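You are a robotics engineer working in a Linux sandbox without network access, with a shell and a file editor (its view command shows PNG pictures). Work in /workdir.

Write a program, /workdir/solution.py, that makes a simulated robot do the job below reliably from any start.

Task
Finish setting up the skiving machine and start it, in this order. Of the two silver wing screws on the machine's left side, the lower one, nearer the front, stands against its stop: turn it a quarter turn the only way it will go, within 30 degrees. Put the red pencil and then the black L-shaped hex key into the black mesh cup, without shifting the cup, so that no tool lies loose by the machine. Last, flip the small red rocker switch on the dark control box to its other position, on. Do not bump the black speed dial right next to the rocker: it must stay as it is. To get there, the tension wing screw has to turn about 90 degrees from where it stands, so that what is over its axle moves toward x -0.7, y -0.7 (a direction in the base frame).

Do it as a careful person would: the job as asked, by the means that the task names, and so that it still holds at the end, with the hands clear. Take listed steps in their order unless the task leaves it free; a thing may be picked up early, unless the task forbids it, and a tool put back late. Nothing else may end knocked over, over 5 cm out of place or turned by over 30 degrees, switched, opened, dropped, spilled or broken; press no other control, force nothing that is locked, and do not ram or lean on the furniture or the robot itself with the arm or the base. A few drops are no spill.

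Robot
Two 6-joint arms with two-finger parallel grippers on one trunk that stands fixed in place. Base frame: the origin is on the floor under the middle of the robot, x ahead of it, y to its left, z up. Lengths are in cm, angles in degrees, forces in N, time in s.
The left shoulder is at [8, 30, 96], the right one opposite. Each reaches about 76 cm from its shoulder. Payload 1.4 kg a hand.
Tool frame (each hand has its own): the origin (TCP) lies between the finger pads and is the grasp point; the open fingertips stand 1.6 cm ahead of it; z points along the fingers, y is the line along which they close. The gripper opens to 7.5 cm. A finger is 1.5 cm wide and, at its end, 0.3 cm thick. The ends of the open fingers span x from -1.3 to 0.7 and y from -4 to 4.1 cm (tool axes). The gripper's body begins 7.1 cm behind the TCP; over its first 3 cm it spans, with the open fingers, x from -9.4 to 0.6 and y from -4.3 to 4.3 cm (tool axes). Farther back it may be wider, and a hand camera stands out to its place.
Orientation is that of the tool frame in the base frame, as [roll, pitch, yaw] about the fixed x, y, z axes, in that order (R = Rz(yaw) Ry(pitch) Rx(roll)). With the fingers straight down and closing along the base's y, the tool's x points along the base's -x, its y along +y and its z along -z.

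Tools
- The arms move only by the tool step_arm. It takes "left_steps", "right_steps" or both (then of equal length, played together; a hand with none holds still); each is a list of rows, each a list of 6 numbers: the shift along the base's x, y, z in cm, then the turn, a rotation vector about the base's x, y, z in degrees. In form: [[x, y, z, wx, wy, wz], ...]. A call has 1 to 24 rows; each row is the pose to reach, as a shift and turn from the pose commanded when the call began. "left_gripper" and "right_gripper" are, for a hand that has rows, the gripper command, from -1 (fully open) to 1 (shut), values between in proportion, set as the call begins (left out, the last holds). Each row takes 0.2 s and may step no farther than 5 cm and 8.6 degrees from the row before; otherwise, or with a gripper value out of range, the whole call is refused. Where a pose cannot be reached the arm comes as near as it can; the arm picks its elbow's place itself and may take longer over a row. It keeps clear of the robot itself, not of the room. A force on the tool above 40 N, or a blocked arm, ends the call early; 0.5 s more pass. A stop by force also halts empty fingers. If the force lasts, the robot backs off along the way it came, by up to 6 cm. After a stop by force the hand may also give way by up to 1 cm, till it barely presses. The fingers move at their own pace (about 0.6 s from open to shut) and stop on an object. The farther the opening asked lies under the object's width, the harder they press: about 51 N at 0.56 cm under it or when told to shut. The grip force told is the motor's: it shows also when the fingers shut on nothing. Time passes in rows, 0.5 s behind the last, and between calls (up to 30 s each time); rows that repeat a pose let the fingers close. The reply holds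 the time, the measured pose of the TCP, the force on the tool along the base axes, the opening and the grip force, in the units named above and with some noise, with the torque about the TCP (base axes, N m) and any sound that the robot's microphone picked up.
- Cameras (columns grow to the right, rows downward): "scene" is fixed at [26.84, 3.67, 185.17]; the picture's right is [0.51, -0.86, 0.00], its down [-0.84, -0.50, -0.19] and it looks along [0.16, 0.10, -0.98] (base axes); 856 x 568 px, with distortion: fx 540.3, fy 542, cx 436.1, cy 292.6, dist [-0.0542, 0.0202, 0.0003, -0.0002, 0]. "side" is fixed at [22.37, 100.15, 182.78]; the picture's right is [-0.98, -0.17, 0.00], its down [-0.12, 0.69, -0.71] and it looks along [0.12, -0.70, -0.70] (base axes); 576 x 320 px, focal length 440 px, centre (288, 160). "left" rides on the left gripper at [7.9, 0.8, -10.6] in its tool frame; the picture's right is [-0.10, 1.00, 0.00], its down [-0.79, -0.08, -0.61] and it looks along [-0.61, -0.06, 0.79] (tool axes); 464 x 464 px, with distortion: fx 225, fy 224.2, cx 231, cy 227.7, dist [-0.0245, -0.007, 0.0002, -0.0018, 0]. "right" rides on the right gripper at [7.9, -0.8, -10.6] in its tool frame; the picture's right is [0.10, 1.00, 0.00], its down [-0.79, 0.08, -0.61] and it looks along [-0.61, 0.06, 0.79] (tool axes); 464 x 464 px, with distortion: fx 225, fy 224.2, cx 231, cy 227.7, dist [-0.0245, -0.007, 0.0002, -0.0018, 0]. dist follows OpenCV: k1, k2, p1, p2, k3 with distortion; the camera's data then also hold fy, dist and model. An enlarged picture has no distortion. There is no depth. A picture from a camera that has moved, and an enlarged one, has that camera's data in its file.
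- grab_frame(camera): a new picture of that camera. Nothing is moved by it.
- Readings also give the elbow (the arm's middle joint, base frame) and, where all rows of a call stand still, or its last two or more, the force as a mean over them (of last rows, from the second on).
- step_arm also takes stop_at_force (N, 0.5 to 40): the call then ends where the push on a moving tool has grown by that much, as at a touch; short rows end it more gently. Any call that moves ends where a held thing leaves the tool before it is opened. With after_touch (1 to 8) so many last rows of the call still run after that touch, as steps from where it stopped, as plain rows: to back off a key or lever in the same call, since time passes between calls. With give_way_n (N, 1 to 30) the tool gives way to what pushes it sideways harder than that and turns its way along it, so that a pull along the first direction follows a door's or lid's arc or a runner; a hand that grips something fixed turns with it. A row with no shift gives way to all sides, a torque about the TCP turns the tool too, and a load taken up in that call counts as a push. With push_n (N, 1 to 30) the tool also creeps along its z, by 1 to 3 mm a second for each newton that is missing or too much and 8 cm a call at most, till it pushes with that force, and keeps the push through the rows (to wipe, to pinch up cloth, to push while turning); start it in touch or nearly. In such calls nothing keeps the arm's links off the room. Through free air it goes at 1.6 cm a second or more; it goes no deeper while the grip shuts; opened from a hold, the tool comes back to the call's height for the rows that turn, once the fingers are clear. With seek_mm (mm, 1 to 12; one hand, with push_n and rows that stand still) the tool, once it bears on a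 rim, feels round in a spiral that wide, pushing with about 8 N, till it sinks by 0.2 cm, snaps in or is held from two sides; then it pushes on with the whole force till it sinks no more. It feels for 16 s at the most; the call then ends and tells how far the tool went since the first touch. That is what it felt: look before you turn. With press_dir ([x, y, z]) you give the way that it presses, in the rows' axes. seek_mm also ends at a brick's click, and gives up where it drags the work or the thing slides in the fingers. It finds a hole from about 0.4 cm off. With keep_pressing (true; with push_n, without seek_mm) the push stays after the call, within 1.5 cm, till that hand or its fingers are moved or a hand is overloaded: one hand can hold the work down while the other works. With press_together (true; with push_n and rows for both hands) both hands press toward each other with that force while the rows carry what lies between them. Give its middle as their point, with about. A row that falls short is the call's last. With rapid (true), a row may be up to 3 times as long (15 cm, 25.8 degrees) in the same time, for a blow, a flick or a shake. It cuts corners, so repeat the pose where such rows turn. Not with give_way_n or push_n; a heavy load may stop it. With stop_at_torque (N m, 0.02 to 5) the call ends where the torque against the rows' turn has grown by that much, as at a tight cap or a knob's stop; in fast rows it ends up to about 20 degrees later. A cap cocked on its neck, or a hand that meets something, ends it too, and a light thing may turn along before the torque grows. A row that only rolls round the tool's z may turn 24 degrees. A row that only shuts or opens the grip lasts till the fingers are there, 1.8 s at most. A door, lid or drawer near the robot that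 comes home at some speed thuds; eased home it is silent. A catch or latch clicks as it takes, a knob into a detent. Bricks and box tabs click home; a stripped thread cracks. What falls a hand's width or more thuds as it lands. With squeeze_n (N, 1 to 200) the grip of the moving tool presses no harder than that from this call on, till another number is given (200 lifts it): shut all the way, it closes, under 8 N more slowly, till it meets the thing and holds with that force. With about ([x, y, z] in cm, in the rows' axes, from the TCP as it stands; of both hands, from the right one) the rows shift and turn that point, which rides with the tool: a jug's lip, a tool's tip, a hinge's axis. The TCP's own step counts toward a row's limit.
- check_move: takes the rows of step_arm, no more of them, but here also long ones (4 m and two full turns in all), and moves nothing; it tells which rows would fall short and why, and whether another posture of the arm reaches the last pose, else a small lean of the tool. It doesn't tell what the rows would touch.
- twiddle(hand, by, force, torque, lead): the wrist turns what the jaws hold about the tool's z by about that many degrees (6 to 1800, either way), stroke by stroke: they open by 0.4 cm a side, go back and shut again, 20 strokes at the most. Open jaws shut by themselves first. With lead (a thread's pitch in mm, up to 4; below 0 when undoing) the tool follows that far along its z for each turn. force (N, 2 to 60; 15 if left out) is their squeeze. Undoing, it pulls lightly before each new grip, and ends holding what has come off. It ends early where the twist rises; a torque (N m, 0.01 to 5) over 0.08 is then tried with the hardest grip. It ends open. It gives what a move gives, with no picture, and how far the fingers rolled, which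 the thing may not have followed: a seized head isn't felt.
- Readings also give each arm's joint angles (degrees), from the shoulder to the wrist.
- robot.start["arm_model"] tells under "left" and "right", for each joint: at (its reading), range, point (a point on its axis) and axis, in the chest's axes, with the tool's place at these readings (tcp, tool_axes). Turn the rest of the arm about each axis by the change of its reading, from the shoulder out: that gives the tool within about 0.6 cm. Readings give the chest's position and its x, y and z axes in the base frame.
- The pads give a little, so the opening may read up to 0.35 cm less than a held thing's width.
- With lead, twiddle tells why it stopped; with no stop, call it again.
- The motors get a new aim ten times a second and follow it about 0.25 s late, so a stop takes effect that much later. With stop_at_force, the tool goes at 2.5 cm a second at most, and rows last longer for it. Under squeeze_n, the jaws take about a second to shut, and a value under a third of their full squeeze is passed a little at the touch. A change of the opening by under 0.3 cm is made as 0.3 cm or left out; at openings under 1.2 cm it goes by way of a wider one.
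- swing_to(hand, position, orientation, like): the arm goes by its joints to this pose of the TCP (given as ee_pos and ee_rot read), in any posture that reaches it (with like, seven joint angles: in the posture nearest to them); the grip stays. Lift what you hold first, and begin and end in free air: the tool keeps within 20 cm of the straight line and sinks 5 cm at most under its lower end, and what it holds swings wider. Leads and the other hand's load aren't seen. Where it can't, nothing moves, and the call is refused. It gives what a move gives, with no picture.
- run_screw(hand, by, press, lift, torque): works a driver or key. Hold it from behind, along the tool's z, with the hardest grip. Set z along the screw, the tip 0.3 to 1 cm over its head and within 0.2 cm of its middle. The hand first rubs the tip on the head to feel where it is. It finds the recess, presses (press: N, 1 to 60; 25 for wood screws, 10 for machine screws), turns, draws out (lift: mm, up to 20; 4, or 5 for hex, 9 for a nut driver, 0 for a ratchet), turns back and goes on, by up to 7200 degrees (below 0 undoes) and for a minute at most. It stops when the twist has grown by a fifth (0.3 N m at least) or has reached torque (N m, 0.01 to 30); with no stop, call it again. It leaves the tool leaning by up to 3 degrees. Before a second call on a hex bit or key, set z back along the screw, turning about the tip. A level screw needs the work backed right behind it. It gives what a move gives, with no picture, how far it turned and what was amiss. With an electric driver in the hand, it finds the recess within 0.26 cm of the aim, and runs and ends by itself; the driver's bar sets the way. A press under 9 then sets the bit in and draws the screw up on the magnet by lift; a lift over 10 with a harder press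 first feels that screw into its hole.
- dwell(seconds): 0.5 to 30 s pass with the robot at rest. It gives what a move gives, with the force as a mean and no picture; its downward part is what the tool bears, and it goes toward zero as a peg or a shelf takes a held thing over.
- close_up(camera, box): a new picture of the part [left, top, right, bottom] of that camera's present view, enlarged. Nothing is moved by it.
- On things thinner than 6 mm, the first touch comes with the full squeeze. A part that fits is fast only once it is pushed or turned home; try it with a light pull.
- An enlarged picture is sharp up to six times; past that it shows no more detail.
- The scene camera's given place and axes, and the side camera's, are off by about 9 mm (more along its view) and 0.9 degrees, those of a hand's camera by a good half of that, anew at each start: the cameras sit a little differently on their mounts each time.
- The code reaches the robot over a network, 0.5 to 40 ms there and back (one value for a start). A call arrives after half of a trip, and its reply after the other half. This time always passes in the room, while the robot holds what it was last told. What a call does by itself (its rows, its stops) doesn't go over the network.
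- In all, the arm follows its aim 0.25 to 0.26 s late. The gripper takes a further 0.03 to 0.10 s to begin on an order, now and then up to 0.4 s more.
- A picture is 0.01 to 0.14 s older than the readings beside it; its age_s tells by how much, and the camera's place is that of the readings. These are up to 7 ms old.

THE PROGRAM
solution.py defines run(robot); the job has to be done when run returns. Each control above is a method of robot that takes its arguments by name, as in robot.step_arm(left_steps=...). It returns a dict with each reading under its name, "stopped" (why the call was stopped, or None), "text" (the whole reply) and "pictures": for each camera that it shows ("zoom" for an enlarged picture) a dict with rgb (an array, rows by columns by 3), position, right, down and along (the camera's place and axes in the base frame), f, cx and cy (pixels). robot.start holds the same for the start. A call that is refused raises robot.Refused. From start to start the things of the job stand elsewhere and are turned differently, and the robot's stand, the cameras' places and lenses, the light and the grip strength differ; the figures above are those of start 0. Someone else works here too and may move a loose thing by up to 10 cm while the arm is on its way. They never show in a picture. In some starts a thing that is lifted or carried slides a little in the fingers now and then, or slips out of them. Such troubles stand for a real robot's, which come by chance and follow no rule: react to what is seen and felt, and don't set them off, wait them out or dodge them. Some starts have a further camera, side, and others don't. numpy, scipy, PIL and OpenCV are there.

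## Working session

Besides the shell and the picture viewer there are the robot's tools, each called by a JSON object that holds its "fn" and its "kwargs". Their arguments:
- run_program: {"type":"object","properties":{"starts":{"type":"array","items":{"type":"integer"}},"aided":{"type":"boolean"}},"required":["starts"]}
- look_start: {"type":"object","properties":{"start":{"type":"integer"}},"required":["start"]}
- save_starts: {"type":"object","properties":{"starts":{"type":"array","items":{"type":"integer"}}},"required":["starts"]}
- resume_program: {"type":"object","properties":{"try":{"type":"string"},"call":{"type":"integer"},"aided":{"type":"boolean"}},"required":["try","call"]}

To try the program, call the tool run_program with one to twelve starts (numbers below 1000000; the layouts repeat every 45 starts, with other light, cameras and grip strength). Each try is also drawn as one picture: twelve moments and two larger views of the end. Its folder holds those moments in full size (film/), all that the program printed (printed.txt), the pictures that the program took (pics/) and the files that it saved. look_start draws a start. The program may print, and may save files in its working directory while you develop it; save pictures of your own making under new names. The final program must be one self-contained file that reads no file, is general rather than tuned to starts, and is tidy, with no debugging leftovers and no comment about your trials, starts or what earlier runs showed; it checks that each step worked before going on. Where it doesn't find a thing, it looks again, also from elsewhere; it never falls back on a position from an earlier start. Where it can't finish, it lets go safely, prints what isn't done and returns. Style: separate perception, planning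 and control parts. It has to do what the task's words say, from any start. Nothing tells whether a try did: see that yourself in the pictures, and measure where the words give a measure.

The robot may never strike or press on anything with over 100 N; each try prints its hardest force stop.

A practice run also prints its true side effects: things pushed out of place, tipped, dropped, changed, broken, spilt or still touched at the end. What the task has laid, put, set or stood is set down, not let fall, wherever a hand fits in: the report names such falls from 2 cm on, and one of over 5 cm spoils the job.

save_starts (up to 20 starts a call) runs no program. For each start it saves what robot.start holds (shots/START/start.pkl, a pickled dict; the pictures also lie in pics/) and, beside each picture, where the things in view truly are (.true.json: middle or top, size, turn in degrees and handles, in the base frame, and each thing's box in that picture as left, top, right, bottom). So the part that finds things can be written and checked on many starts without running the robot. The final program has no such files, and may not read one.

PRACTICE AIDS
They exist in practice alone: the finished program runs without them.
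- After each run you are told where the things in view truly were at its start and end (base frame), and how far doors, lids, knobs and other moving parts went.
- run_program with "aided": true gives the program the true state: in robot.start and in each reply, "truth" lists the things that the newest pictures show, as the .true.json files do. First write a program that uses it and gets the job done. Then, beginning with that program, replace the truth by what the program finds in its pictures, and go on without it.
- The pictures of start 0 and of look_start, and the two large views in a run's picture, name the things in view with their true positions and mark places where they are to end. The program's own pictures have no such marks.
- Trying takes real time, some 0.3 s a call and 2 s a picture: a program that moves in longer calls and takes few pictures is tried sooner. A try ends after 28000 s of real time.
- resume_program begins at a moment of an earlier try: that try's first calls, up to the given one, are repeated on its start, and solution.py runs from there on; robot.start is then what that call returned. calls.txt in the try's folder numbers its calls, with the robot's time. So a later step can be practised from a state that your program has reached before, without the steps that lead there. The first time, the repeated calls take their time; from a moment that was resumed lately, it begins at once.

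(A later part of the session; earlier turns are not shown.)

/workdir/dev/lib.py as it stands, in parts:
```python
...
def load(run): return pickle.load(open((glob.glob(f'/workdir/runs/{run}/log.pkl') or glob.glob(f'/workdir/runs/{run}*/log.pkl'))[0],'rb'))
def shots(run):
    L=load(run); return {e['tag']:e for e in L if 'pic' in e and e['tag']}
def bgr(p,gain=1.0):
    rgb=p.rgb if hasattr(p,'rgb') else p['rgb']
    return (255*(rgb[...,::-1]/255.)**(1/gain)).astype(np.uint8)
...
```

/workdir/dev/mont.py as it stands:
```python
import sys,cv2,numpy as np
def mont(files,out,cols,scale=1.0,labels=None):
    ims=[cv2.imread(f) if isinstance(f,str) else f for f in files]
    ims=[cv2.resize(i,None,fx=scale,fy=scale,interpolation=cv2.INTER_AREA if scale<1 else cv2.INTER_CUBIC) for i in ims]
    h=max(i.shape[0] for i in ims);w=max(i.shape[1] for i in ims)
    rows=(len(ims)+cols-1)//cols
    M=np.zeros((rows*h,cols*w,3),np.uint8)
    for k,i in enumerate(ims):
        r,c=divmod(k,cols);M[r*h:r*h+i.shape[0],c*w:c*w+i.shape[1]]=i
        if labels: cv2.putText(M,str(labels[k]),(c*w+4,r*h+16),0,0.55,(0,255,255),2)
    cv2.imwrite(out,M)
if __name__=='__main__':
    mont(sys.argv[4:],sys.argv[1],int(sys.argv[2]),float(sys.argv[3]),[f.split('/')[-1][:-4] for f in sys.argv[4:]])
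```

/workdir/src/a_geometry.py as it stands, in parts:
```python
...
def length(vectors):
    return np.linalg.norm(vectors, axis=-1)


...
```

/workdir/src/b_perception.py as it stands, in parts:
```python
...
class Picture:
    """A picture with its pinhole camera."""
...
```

{"fn": "run_program", "kwargs": {"starts": [13,22,8,5,19,25], "aided": true}}

```text
start 13: the program ran to its end; ended at 104 s after 59 calls; force stops 0; side effects: none; picture: runs/014_start13/film.png
truly, at the start (base frame, cm): tension wing screw middle [75.9, 9.5, 83.3], turned to -180.0 degrees (shut -180.0, open 180.0); pencil middle [33.0, 19.1, 78.4], turned 129.0 degrees; pen pot middle [48.6, -10.9, 82.9], turned 47.0 degrees; hex key middle [24.3, -1.7, 78.2], turned -155.0 degrees; skiver switch middle [53.2, -37.3, 83.1], turned to 9.0 degrees (shut 9.0, open -9.0); speed dial middle [53.0, -42.4, 83.4], turned to -45.0 degrees (shut -45.0, open 45.0); brown leather middle [46.4, 22.8, 78.4], turned to -0.0 degrees (shut 0.0, open 80.0); tan leather pocket middle [49.5, 23.0, 78.4], turned -86.0 degrees; brown leather middle [52.5, 23.2, 78.4], turned to -0.0 degrees (shut 0.0, open 80.0); brown leather middle [56.5, 23.9, 78.4], turned to -0.0 degrees (shut 0.0, open 80.0); chestnut leather offcut middle [55.0, -20.3, 78.1], turned -140.0 degrees; chestnut leather pocket middle [59.5, 23.5, 78.4], turned -97.0 degrees; chestnut trial strip middle [51.0, 12.5, 78.1], turned -94.0 degrees; brown leather middle [62.5, 23.1, 78.4], turned to -0.0 degrees (shut 0.0, open 80.0); gridded work mat middle [59.5, 43.5, 78.1], turned -90.0 degrees; spindle feed knob middle [60.8, -15.5, 80.8], turned to 0.0 degrees (shut -180.0, open 180.0)
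truly, at the end (base frame, cm): tension wing screw middle [75.9, 9.5, 83.3], turned to -180.0 degrees (shut -180.0, open 180.0); pencil middle [33.0, 19.1, 78.4], turned 129.0 degrees; pen pot middle [48.6, -10.9, 82.9], turned 47.0 degrees; hex key middle [24.3, -1.7, 78.2], turned -155.0 degrees; skiver switch middle [53.2, -37.3, 83.1], turned to 9.0 degrees (shut 9.0, open -9.0); speed dial middle [53.0, -42.4, 83.4], turned to -45.0 degrees (shut -45.0, open 45.0); wide knurled knob middle [61.2, -9.8, 81.3], turned to 0.0 degrees (shut -180.0, open 180.0); spindle feed knob middle [60.8, -15.5, 80.8], turned to 0.0 degrees (shut -180.0, open 180.0); chestnut leather offcut middle [55.0, -20.3, 78.1], turned -140.0 degrees; small knurled knob middle [62.0, 0.4, 83.9], turned to 0.0 degrees (shut -180.0, open 180.0); brown leather middle [62.9, 2.0, 87.9], turned to 0.6 degrees (shut 0.0, open 80.0); tan leather pocket middle [65.7, 2.0, 89.2], turned -90.0 degrees; tan leather offcut middle [53.5, 7.7, 78.1], turned -60.0 degrees; roller tilt knob middle [60.9, 7.3, 82.9], turned to 0.0 degrees (shut -180.0, open 180.0); brown leather middle [68.4, 2.0, 90.4], turned to -0.5 degrees (shut 0.0, open 80.0); emery roller middle [69.8, -1.5, 88.7], turned to 0.0 degrees (shut 0.0, open 360.0)
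truly, parts that move: tension wing screw turns from -180 (shut) to 180 (open) degrees: -180 at the start, -180 to -180 on the way, -180 at the end; skiver switch turns from 9 (shut) to -9 (open) degrees: 9 at the start, 9 to 9 on the way, 9 at the end; speed dial turns from -45 (shut) to 45 (open) degrees: -45 at the start, -45 to -45 on the way, -45 at the end; brown leather turns from 0 (shut) to 80 (open) degrees: -0 at the start, -0 to -0 on the way, -0 at the end; brown leather turns from 0 (shut) to 80 (open) degrees: -0 at the start, -0 to -0 on the way, -0 at the end; brown leather turns from 0 (shut) to 80 (open) degrees: -0 at the start, -0 to -0 on the way, -0 at the end; brown leather turns from 0 (shut) to 80 (open) degrees: -0 at the start, -0 to -0 on the way, -0 at the end; spindle feed knob turns from -180 (shut) to 180 (open) degrees: 0 at the start, 0 to 0 on the way, 0 at the end
left [-0.   0.3 -0.8 -2.8 -0.7 -3.1] [ 1.88 -0.38  0.17  0.11] 5
right [-0.4  0.1 -0.7 -0.7  1.5 -1. ] [ 1.51 -1.17  0.3  -0.66] 11
left [ 0.6 -0.  -0.6 -2.7 -0.8 -3.2] [ 1.51 -1.17  0.3  -0.66] 11

start 22: the program ran to its end; ended at 132 s after 66 calls; force stops 0; side effects: none; picture: runs/014_start22/film.png
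truly, at the start (base frame, cm): tension wing screw middle [43.4, 71.0, 83.3], turned to -180.0 degrees (shut -180.0, open 180.0); pencil middle [22.9, 39.3, 78.4], turned -22.0 degrees; pen pot middle [50.4, 26.5, 82.9], turned 153.0 degrees; hex key middle [20.2, 23.4, 78.2], turned 50.0 degrees; skiver switch middle [60.4, 21.8, 83.1], turned to 9.0 degrees (shut 9.0, open -9.0); speed dial middle [63.9, 18.1, 83.4], turned to -45.0 degrees (shut -45.0, open 45.0); brown leather middle [17.2, 64.1, 78.4], turned to -0.0 degrees (shut 0.0, open 80.0); tan leather pocket middle [15.2, 61.9, 78.4], turned -41.0 degrees; brown leather middle [19.5, 67.4, 78.4], turned to -0.0 degrees (shut 0.0, open 80.0); chestnut trial strip middle [23.7, 55.5, 78.1], turned -49.0 degrees; brown leather middle [13.2, 59.6, 78.4], turned to -0.0 degrees (shut 0.0, open 80.0); chestnut leather pocket middle [21.9, 69.3, 78.4], turned -52.0 degrees; brown leather middle [24.3, 71.1, 78.4], turned to -0.0 degrees (shut 0.0, open 80.0); roller tilt knob middle [34.4, 58.8, 82.9], turned to 0.0 degrees (shut -180.0, open 180.0); roller height knob middle [34.6, 59.0, 80.1], turned to 0.0 degrees (shut -180.0, open 180.0); brown leather middle [27.5, 73.5, 78.4], turned to 0.0 degrees (shut 0.0, open 80.0)
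truly, at the end (base frame, cm): tension wing screw middle [43.4, 71.0, 83.3], turned to -180.0 degrees (shut -180.0, open 180.0); pencil middle [22.9, 39.3, 78.4], turned -22.0 degrees; pen pot middle [50.4, 26.5, 82.9], turned 153.0 degrees; hex key middle [20.2, 23.4, 78.2], turned 50.0 degrees; skiver switch middle [60.4, 21.8, 83.1], turned to 9.0 degrees (shut 9.0, open -9.0); speed dial middle [63.9, 18.1, 83.4], turned to -45.0 degrees (shut -45.0, open 45.0); chestnut leather offcut middle [56.5, 35.2, 78.1], turned -93.0 degrees; spindle feed knob middle [50.4, 42.6, 80.8], turned to 0.0 degrees (shut -180.0, open 180.0); hand wheel middle [68.6, 37.5, 84.6], turned to 0.0 degrees (shut 0.0, open 360.0); wide knurled knob middle [46.6, 46.9, 81.3], turned to 0.0 degrees (shut -180.0, open 180.0); small knurled knob middle [40.0, 54.7, 83.9], turned to 0.0 degrees (shut -180.0, open 180.0); brown leather middle [39.5, 56.5, 87.9], turned to 0.6 degrees (shut 0.0, open 80.0); presser foot middle [48.3, 59.3, 95.3], slid to 0.06 (shut 0.0, open 0.8); emery roller middle [46.9, 58.9, 88.7], turned to 0.0 degrees (shut 0.0, open 360.0); burnishing wheel middle [80.4, 15.7, 87.5], turned to 0.0 degrees (shut 0.0, open 360.0); tan leather pocket middle [41.5, 58.5, 89.2], turned -45.0 degrees
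truly, parts that move: tension wing screw turns from -180 (shut) to 180 (open) degrees: -180 at the start, -180 to -180 on the way, -180 at the end; skiver switch turns from 9 (shut) to -9 (open) degrees: 9 at the start, 9 to 9 on the way, 9 at the end; speed dial turns from -45 (shut) to 45 (open) degrees: -45 at the start, -45 to -45 on the way, -45 at the end; brown leather turns from 0 (shut) to 80 (open) degrees: -0 at the start, -0 to -0 on the way, -0 at the end; brown leather turns from 0 (shut) to 80 (open) degrees: -0 at the start, -0 to -0 on the way, -0 at the end; brown leather turns from 0 (shut) to 80 (open) degrees: -0 at the start, -0 to -0 on the way, -0 at the end; brown leather turns from 0 (shut) to 80 (open) degrees: -0 at the start, -0 to -0 on the way, -0 at the end; roller tilt knob turns from -180 (shut) to 180 (open) degrees: 0 at the start, 0 to 0 on the way, 0 at the end
left [-0.   0.1  0.8  2.7 -3.9  1.8] [-0.72 -0.44  0.37 -0.7 ] 5
right [ 0.8 -0.7  1.5 -0.5  1.3  0.7] [-0.26  0.68  0.32  0.61] 11
left [-0.8  1.  -0.1  2.5 -3.6  2.3] [-0.26  0.68  0.32  0.61] 11

start 8: the program ran to its end; ended at 98 s after 59 calls; force stops 0; side effects: none; picture: runs/014_start8/film.png
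truly, at the start (base frame, cm): tension wing screw middle [75.9, 9.5, 83.3], turned to -180.0 degrees (shut -180.0, open 180.0); pencil middle [44.4, -12.9, 78.4], turned -19.0 degrees; pen pot middle [44.4, -35.7, 82.9], turned 41.0 degrees; hex key middle [22.4, -19.7, 78.2], turned -44.0 degrees; skiver switch middle [53.2, -37.3, 83.1], turned to 9.0 degrees (shut 9.0, open -9.0); speed dial middle [53.0, -42.4, 83.4], turned to -45.0 degrees (shut -45.0, open 45.0); brown leather middle [46.4, 22.8, 78.4], turned to -0.0 degrees (shut 0.0, open 80.0); tan leather pocket middle [49.5, 23.0, 78.4], turned -86.0 degrees; brown leather middle [52.5, 23.2, 78.4], turned to -0.0 degrees (shut 0.0, open 80.0); brown leather middle [56.5, 23.9, 78.4], turned to -0.0 degrees (shut 0.0, open 80.0); chestnut leather pocket middle [59.5, 23.5, 78.4], turned -97.0 degrees; chestnut trial strip middle [51.0, 12.5, 78.1], turned -94.0 degrees; brown leather middle [62.5, 23.1, 78.4], turned to -0.0 degrees (shut 0.0, open 80.0); gridded work mat middle [59.5, 43.5, 78.1], turned -90.0 degrees; chestnut leather offcut middle [55.0, -31.8, 78.1], turned -142.0 degrees; tan back panel middle [62.8, 39.5, 78.4], turned -88.0 degrees
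truly, at the end (base frame, cm): tension wing screw middle [75.9, 9.5, 83.3], turned to -180.0 degrees (shut -180.0, open 180.0); pencil middle [44.4, -12.9, 78.4], turned -19.0 degrees; pen pot middle [44.4, -35.7, 82.9], turned 41.0 degrees; hex key middle [22.4, -19.7, 78.2], turned -44.0 degrees; skiver switch middle [53.2, -37.3, 83.1], turned to 9.0 degrees (shut 9.0, open -9.0); speed dial middle [53.0, -42.4, 83.4], turned to -45.0 degrees (shut -45.0, open 45.0); chestnut leather offcut middle [55.0, -31.8, 78.1], turned -142.0 degrees; spindle feed knob middle [60.8, -15.5, 80.8], turned to 0.0 degrees (shut -180.0, open 180.0); hand wheel middle [70.0, -32.0, 84.6], turned to 0.0 degrees (shut 0.0, open 360.0); burnishing wheel middle [63.0, -55.8, 87.5], turned to 0.0 degrees (shut 0.0, open 360.0); wide knurled knob middle [61.2, -9.8, 81.3], turned to 0.0 degrees (shut -180.0, open 180.0); bench brush middle [46.9, -62.3, 79.8], turned -90.0 degrees; burnisher switch middle [54.5, -65.0, 81.7], turned to 9.0 degrees (shut 9.0, open -9.0); tan leather offcut middle [53.5, -4.1, 78.1], turned -60.0 degrees; bare spindle middle [70.0, -7.0, 84.6], turned to 0.0 degrees (shut 0.0, open 360.0); skiving machine cord middle [77.5, -46.9, 78.6]
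truly, parts that move: tension wing screw turns from -180 (shut) to 180 (open) degrees: -180 at the start, -180 to -180 on the way, -180 at the end; skiver switch turns from 9 (shut) to -9 (open) degrees: 9 at the start, 9 to 9 on the way, 9 at the end; speed dial turns from -45 (shut) to 45 (open) degrees: -45 at the start, -45 to -45 on the way, -45 at the end; brown leather turns from 0 (shut) to 80 (open) degrees: -0 at the start, -0 to -0 on the way, -0 at the end; brown leather turns from 0 (shut) to 80 (open) degrees: -0 at the start, -0 to -0 on the way, -0 at the end; brown leather turns from 0 (shut) to 80 (open) degrees: -0 at the start, -0 to -0 on the way, -0 at the end; brown leather turns from 0 (shut) to 80 (open) degrees: -0 at the start, -0 to -0 on the way, -0 at the end; spindle feed knob turns from -180 (shut) to 180 (open) degrees: 0 at the start, 0 to 0 on the way, 0 at the end
left [ 0.   0.1 -0.2  0.4  0.4  0.2] [ 0.51 -0.    0.24  0.32] 5
right [ 1.7 -0.3 -0.1 -3.2  3.8  0.8] [0.98 0.58 0.09 1.13] 11
left [-0.4  0.7 -0.8  0.2  0.6  0.5] [0.98 0.58 0.09 1.13] 11

start 5: the program ran to its end; ended at 96 s after 58 calls; force stops 0; side effects: none; picture: runs/014_start5/film.png
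truly, at the start (base frame, cm): tension wing screw middle [57.5, 56.9, 83.3], turned to -180.0 degrees (shut -180.0, open 180.0); pencil middle [22.3, 21.8, 78.4], turned -151.0 degrees; pen pot middle [48.5, -0.4, 82.9], turned 120.0 degrees; hex key middle [32.0, 5.3, 78.2], turned -141.0 degrees; skiver switch middle [74.6, 7.7, 83.1], turned to 9.0 degrees (shut 9.0, open -9.0); speed dial middle [78.1, 4.0, 83.4], turned to -45.0 degrees (shut -45.0, open 45.0); tan back panel middle [27.1, 68.8, 78.4], turned -43.0 degrees; gridded work mat middle [21.9, 69.3, 78.1], turned -45.0 degrees; brown leather middle [33.6, 53.3, 78.4], turned to -0.0 degrees (shut 0.0, open 80.0); brown leather middle [31.3, 50.0, 78.4], turned to -0.0 degrees (shut 0.0, open 80.0); chestnut leather pocket middle [36.1, 55.2, 78.4], turned -52.0 degrees; tan leather pocket middle [29.3, 47.7, 78.4], turned -41.0 degrees; brown leather middle [38.4, 57.0, 78.4], turned to -0.0 degrees (shut 0.0, open 80.0); brown leather middle [27.3, 45.4, 78.4], turned to -0.0 degrees (shut 0.0, open 80.0); brown leather middle [41.7, 59.4, 78.4], turned to 0.0 degrees (shut 0.0, open 80.0); black leather middle [38.0, 70.6, 78.4], turned to 0.0 degrees (shut 0.0, open 80.0)
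truly, at the end (base frame, cm): tension wing screw middle [57.5, 56.9, 83.3], turned to -180.0 degrees (shut -180.0, open 180.0); pencil middle [22.3, 21.8, 78.4], turned -151.0 degrees; pen pot middle [47.5, -7.2, 82.9], turned 121.0 degrees; hex key middle [32.0, 5.3, 78.2], turned -141.0 degrees; skiver switch middle [74.6, 7.7, 83.1], turned to 9.0 degrees (shut 9.0, open -9.0); speed dial middle [78.1, 4.0, 83.4], turned to -45.0 degrees (shut -45.0, open 45.0); chestnut leather offcut middle [63.6, 14.1, 78.1], turned -95.0 degrees; foot lift lever middle [57.7, 44.5, 103.7], turned to -0.0 degrees (shut 0.0, open 60.0); thickness dial middle [65.8, 47.1, 108.0], turned to 0.0 degrees (shut -60.0, open 120.0); spindle feed knob middle [64.5, 28.5, 80.8], turned to 0.0 degrees (shut -180.0, open 180.0); brown leather middle [53.6, 42.4, 87.9], turned to 0.6 degrees (shut 0.0, open 80.0); tan leather pocket middle [55.6, 44.4, 89.2], turned -45.0 degrees; tan leather offcut middle [42.7, 32.8, 78.1], turned -15.0 degrees; presser foot middle [62.5, 45.1, 95.3], slid to 0.06 (shut 0.0, open 0.8); brown leather middle [57.5, 46.3, 90.4], turned to -0.5 degrees (shut 0.0, open 80.0); wide knurled knob middle [60.8, 32.8, 81.3], turned to 0.0 degrees (shut -180.0, open 180.0)
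truly, parts that move: tension wing screw turns from -180 (shut) to 180 (open) degrees: -180 at the start, -180 to -180 on the way, -180 at the end; skiver switch turns from 9 (shut) to -9 (open) degrees: 9 at the start, 9 to 9 on the way, 9 at the end; speed dial turns from -45 (shut) to 45 (open) degrees: -45 at the start, -45 to -45 on the way, -45 at the end; brown leather turns from 0 (shut) to 80 (open) degrees: -0 at the start, -0 to -0 on the way, -0 at the end; brown leather turns from 0 (shut) to 80 (open) degrees: -0 at the start, -0 to -0 on the way, -0 at the end; brown leather turns from 0 (shut) to 80 (open) degrees: -0 at the start, -0 to -0 on the way, -0 at the end; brown leather turns from 0 (shut) to 80 (open) degrees: -0 at the start, -0 to -0 on the way, -0 at the end; brown leather turns from 0 (shut) to 80 (open) degrees: 0 at the start, 0 to 0 on the way, 0 at the end
left [ 0.  -0.7  0.6  1.8  1.  -0.3] [-0.12  0.64  0.47  0.44] 5
right [ 1.5  0.8 -0.6  1.4  4.2 -4.7] [-0.24  0.34  0.53  0.49] 11
left [ 0.5 -0.7  0.4  1.9  1.2  0.2] [-0.24  0.34  0.53  0.49] 11

start 19: the program ran to its end; ended at 108 s after 59 calls; force stops 0; side effects: none; picture: runs/014_start19/film.png
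truly, at the start (base frame, cm): tension wing screw middle [75.9, 9.5, 83.3], turned to -180.0 degrees (shut -180.0, open 180.0); pencil middle [29.1, 6.0, 78.4], turned 93.0 degrees; pen pot middle [30.6, -22.3, 82.9], turned -29.0 degrees; hex key middle [21.4, -10.8, 78.2], turned 40.0 degrees; skiver switch middle [53.2, -37.3, 83.1], turned to 9.0 degrees (shut 9.0, open -9.0); speed dial middle [53.0, -42.4, 83.4], turned to -45.0 degrees (shut -45.0, open 45.0); brown leather middle [46.4, 22.8, 78.4], turned to -0.0 degrees (shut 0.0, open 80.0); tan leather pocket middle [49.5, 23.0, 78.4], turned -86.0 degrees; chestnut leather offcut middle [51.4, -25.0, 78.1], turned -140.0 degrees; brown leather middle [52.5, 23.2, 78.4], turned to -0.0 degrees (shut 0.0, open 80.0); brown leather middle [56.5, 23.9, 78.4], turned to -0.0 degrees (shut 0.0, open 80.0); chestnut leather pocket middle [59.5, 23.5, 78.4], turned -97.0 degrees; chestnut trial strip middle [51.0, 12.5, 78.1], turned -94.0 degrees; brown leather middle [62.5, 23.1, 78.4], turned to -0.0 degrees (shut 0.0, open 80.0); gridded work mat middle [59.5, 43.5, 78.1], turned -90.0 degrees; spindle feed knob middle [60.8, -15.5, 80.8], turned to 0.0 degrees (shut -180.0, open 180.0)
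truly, at the end (base frame, cm): tension wing screw middle [75.9, 9.5, 83.3], turned to -180.0 degrees (shut -180.0, open 180.0); pencil middle [29.1, 6.0, 78.4], turned 93.0 degrees; pen pot middle [28.9, -15.0, 82.9], turned -29.0 degrees; hex key middle [21.4, -10.8, 78.2], turned 40.0 degrees; skiver switch middle [53.2, -37.3, 83.1], turned to 9.0 degrees (shut 9.0, open -9.0); speed dial middle [53.0, -42.4, 83.4], turned to -45.0 degrees (shut -45.0, open 45.0); chestnut leather offcut middle [51.4, -25.0, 78.1], turned -140.0 degrees; tan leather offcut middle [49.9, 3.0, 78.1], turned -60.0 degrees; spindle feed knob middle [60.8, -15.5, 80.8], turned to 0.0 degrees (shut -180.0, open 180.0); wide knurled knob middle [61.2, -9.8, 81.3], turned to 0.0 degrees (shut -180.0, open 180.0); small knurled knob middle [62.0, 0.4, 83.9], turned to 0.0 degrees (shut -180.0, open 180.0); chestnut trial strip middle [51.0, 12.5, 78.1], turned -94.0 degrees; brown leather middle [62.9, 2.0, 87.9], turned to 0.6 degrees (shut 0.0, open 80.0); roller tilt knob middle [60.9, 7.3, 82.9], turned to 0.0 degrees (shut -180.0, open 180.0); tan leather pocket middle [65.7, 2.0, 89.2], turned -90.0 degrees; roller height knob middle [61.2, 7.3, 80.1], turned to 0.0 degrees (shut -180.0, open 180.0)
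truly, parts that move: tension wing screw turns from -180 (shut) to 180 (open) degrees: -180 at the start, -180 to -180 on the way, -180 at the end; skiver switch turns from 9 (shut) to -9 (open) degrees: 9 at the start, 9 to 9 on the way, 9 at the end; speed dial turns from -45 (shut) to 45 (open) degrees: -45 at the start, -45 to -45 on the way, -45 at the end; brown leather turns from 0 (shut) to 80 (open) degrees: -0 at the start, -0 to -0 on the way, -0 at the end; brown leather turns from 0 (shut) to 80 (open) degrees: -0 at the start, -0 to -0 on the way, -0 at the end; brown leather turns from 0 (shut) to 80 (open) degrees: -0 at the start, -0 to -0 on the way, -0 at the end; brown leather turns from 0 (shut) to 80 (open) degrees: -0 at the start, -0 to -0 on the way, -0 at the end; spindle feed knob turns from -180 (shut) to 180 (open) degrees: 0 at the start, 0 to 0 on the way, 0 at the end
left [ 0.1 -0.6  2.2  2.   4.   2.4] [-0.27  0.94  0.2   0.8 ] 5
right [ 0.7  0.3 -0.7  0.7 -0.1 -0.3] [-0.15  0.98  0.23  1.07] 11
left [ 0.1 -0.3  1.7  2.   4.1  2.6] [-0.15  0.98  0.23  1.07] 11

start 25: the program ran to its end; ended at 92 s after 58 calls; force stops 0; side effects: none; picture: runs/014_start25/film.png
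truly, at the start (base frame, cm): tension wing screw middle [57.5, 49.8, 83.3], turned to -180.0 degrees (shut -180.0, open 180.0); pencil middle [41.6, 10.6, 78.4], turned 72.0 degrees; pen pot middle [48.0, -16.5, 82.9], turned -121.0 degrees; hex key middle [34.0, -2.1, 78.2], turned -125.0 degrees; skiver switch middle [74.6, 0.6, 83.1], turned to 9.0 degrees (shut 9.0, open -9.0); speed dial middle [78.1, -3.1, 83.4], turned to -45.0 degrees (shut -45.0, open 45.0); tan back panel middle [27.1, 61.7, 78.4], turned -43.0 degrees; gridded work mat middle [21.9, 62.2, 78.1], turned -45.0 degrees; chestnut leather pocket middle [36.1, 48.1, 78.4], turned -52.0 degrees; black leather middle [38.0, 63.5, 78.4], turned to 0.0 degrees (shut 0.0, open 80.0); brown leather middle [38.4, 49.9, 78.4], turned to -0.0 degrees (shut 0.0, open 80.0); brown leather middle [33.6, 46.2, 78.4], turned to -0.0 degrees (shut 0.0, open 80.0); black leather strap middle [34.3, 67.5, 78.4], turned 43.0 degrees; brown leather middle [41.7, 52.3, 78.4], turned to 0.0 degrees (shut 0.0, open 80.0); brown leather middle [31.3, 42.9, 78.4], turned to -0.0 degrees (shut 0.0, open 80.0); skived tan pocket middle [43.5, 54.8, 78.4], turned 144.0 degrees
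truly, at the end (base frame, cm): tension wing screw middle [57.5, 49.8, 83.3], turned to -180.0 degrees (shut -180.0, open 180.0); pencil middle [41.6, 10.6, 78.4], turned 72.0 degrees; pen pot middle [57.2, -18.5, 82.9], turned -122.0 degrees; hex key middle [34.0, -2.1, 78.2], turned -125.0 degrees; skiver switch middle [74.6, 0.6, 83.1], turned to 9.0 degrees (shut 9.0, open -9.0); speed dial middle [78.1, -3.1, 83.4], turned to -45.0 degrees (shut -45.0, open 45.0); chestnut leather offcut middle [61.2, 4.7, 78.1], turned -95.0 degrees; foot lift lever middle [57.7, 37.5, 103.7], turned to -0.0 degrees (shut 0.0, open 60.0); thickness dial middle [65.8, 40.0, 108.0], turned to 0.0 degrees (shut -60.0, open 120.0); tan leather pocket middle [55.6, 37.3, 89.2], turned -45.0 degrees; brown leather middle [53.6, 35.3, 87.9], turned to 0.6 degrees (shut 0.0, open 80.0); brown leather middle [57.5, 39.2, 90.4], turned to -0.5 degrees (shut 0.0, open 80.0); presser foot middle [62.5, 38.1, 95.3], slid to 0.06 (shut 0.0, open 0.8); roller tilt knob middle [48.5, 37.6, 82.9], turned to 0.0 degrees (shut -180.0, open 180.0); tan leather pocket middle [29.3, 40.7, 78.4], turned -41.0 degrees; brown leather middle [31.3, 42.9, 78.4], turned to -0.0 degrees (shut 0.0, open 80.0)
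truly, parts that move: tension wing screw turns from -180 (shut) to 180 (open) degrees: -180 at the start, -180 to -180 on the way, -180 at the end; skiver switch turns from 9 (shut) to -9 (open) degrees: 9 at the start, 9 to 9 on the way, 9 at the end; speed dial turns from -45 (shut) to 45 (open) degrees: -45 at the start, -45 to -45 on the way, -45 at the end; black leather turns from 0 (shut) to 80 (open) degrees: 0 at the start, 0 to 0 on the way, 0 at the end; brown leather turns from 0 (shut) to 80 (open) degrees: -0 at the start, -0 to -0 on the way, -0 at the end; brown leather turns from 0 (shut) to 80 (open) degrees: -0 at the start, -0 to -0 on the way, -0 at the end; brown leather turns from 0 (shut) to 80 (open) degrees: 0 at the start, 0 to 0 on the way, 0 at the end; brown leather turns from 0 (shut) to 80 (open) degrees: -0 at the start, -0 to -0 on the way, -0 at the end
left [-0.  -0.1 -0.1 -1.  -0.6  0.3] [ 0.68 -0.88  0.19  0.12] 5
right [-0.1  0.4 -0.7 -1.8  0.  -0.3] [ 1.   -0.47  0.23  0.6 ] 11
left [-0.5  0.1 -0.5 -0.9 -0.6  0.3] [ 1.   -0.47  0.23  0.6 ] 11
```

```bash
cd /workdir/dev && python3 - <<'E'
from lib import *
for s in (5,19,25):
    L=load(f'014_start{s}'); prev=None; low=[]
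    for i,e in enumerate(L):
        if 'r' not in e: continue
        r=e['r']
        if 'left_ee_pos' in r: low.append((r['t'],r['left_ee_pos'],r['right_ee_pos']))
        if 'pic' in e:
            for t in r.get('truth') or []:
                if t['name']=='pen pot':
                    if prev is not None and length(np.array(t['centre'])-prev)>1: print(s,'moved by call',i,e['tag'],prev,t['centre'],low[-3:])
                    prev=np.array(t['centre'])
ims=[];lab=[]
for s in (13,22,19):
    P=shots(f'014_start{s}')
    for t in ('t0','t1','t2','t3','t4','t5'):
        ims.append(bgr(P[t]['pic']) if t in P else np.zeros((464,464,3),np.uint8)); lab.append(f'{s} {t}')
mont(ims,'/workdir/v/a.png',6,.55,lab); print(list(P))
E
```

```text
5 moved by call 58 pent1 [48.5 -0.4 82.9] [47.5, -7.2, 82.9] [(87.1, [33.99, 40.01, 119.71], [33.39, -39.14, 119.81]), (91.2, [33.99, 40.02, 119.73], [48.68, -7.74, 99.42]), (95.8, [33.98, 40.02, 119.75], [46.39, -0.73, 94.53])]
19 moved by call 53 hexy0 [ 30.6 -22.3  82.9] [29.1, -15.5, 82.9] [(91.3, [28.17, 3.92, 93.88], [32.99, -40.1, 119.47]), (96.3, [34.18, 39.19, 120.81], [32.98, -40.11, 119.49]), (100.5, [34.18, 39.2, 120.83], [23.02, -14.38, 94.32])]
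25 moved by call 58 pent1 [ 48.  -16.5  82.9] [57.2, -18.5, 82.9] [(85.4, [32.79, 39.55, 119.09], [31.88, -4.36, 95.23]), (88.2, [32.78, 39.54, 119.11], [42.07, -13.53, 98.37]), (91.8, [32.78, 39.55, 119.13], [45.52, -16.1, 92.55])]
['t0', 't1', 't2', 't3', 't4', 't5', 'penl0', 'penl1', 'hexy0', 'hexy1', 'pent0', 'pent1']
```

View /workdir/v/a.png

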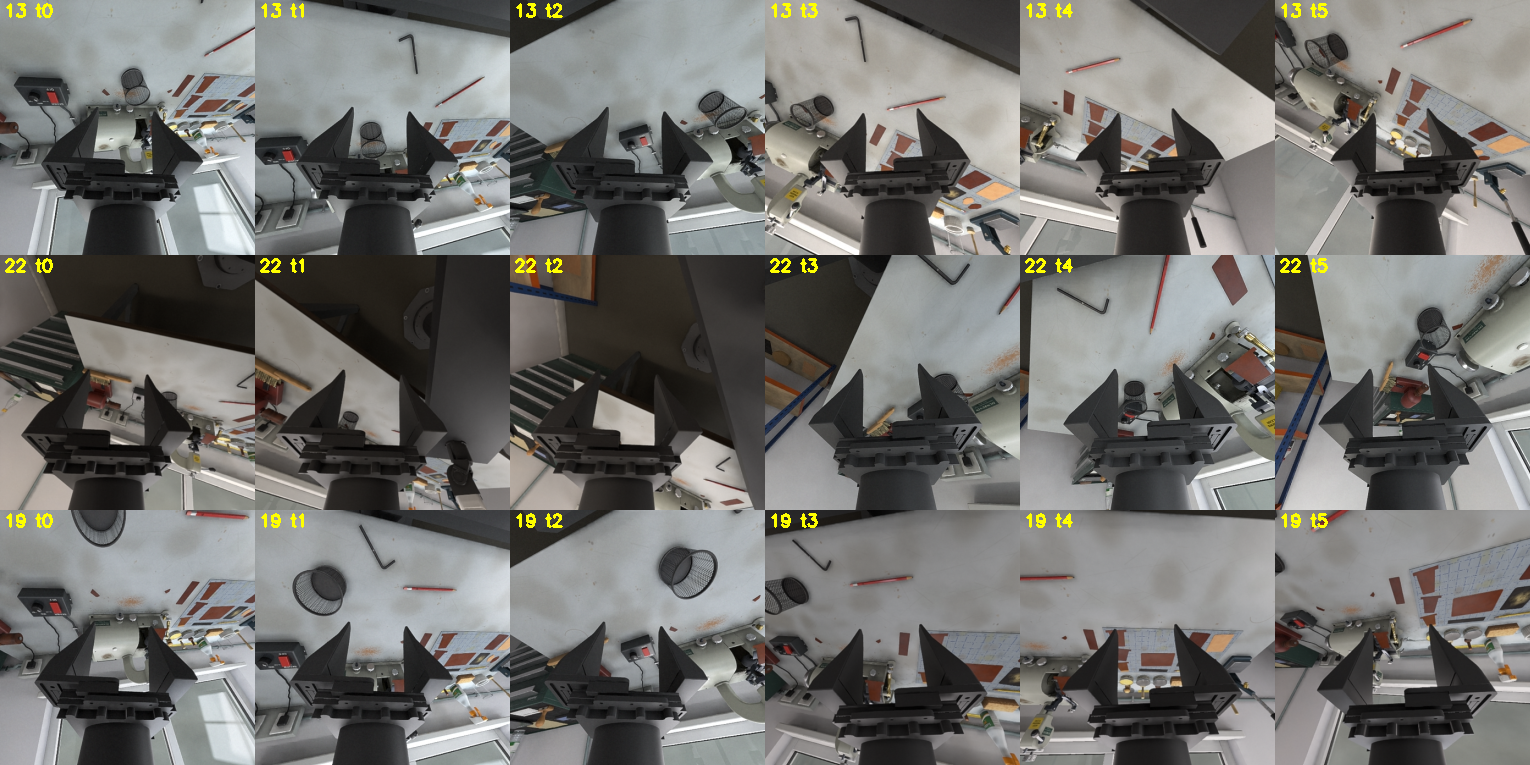

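```bash
cd /workdir/dev && cat >> lib.py <<'E'
def logpic(e):
    p=Picture(e['pic']); p.pose=e['camera']; p.clear=np.unpackbits(e['clear'])[:p.size**2].reshape(p.size,p.size).copy(); return p
def thing(e,name):
    t=[t for t in e['r'].get('truth') or [] if t['name']==name]; return t[0] if t else None
E
python3 - <<'E'
from lib import *
ims=[];lab=[]
for s,ts in ((13,('penl1','hexy1','pent1')),(22,('hexy1','pent0','pent1')),(8,('pent1',)),(19,('pent1',))):
    P=shots(f'014_start{s}')
    for t in ts: ims.append(bgr(P[t]['pic'],1.3)); lab.append(f'{s} {t}')
mont(ims,'/workdir/v/a.png',4,.85,lab)
E
```

```text
(no output)
```

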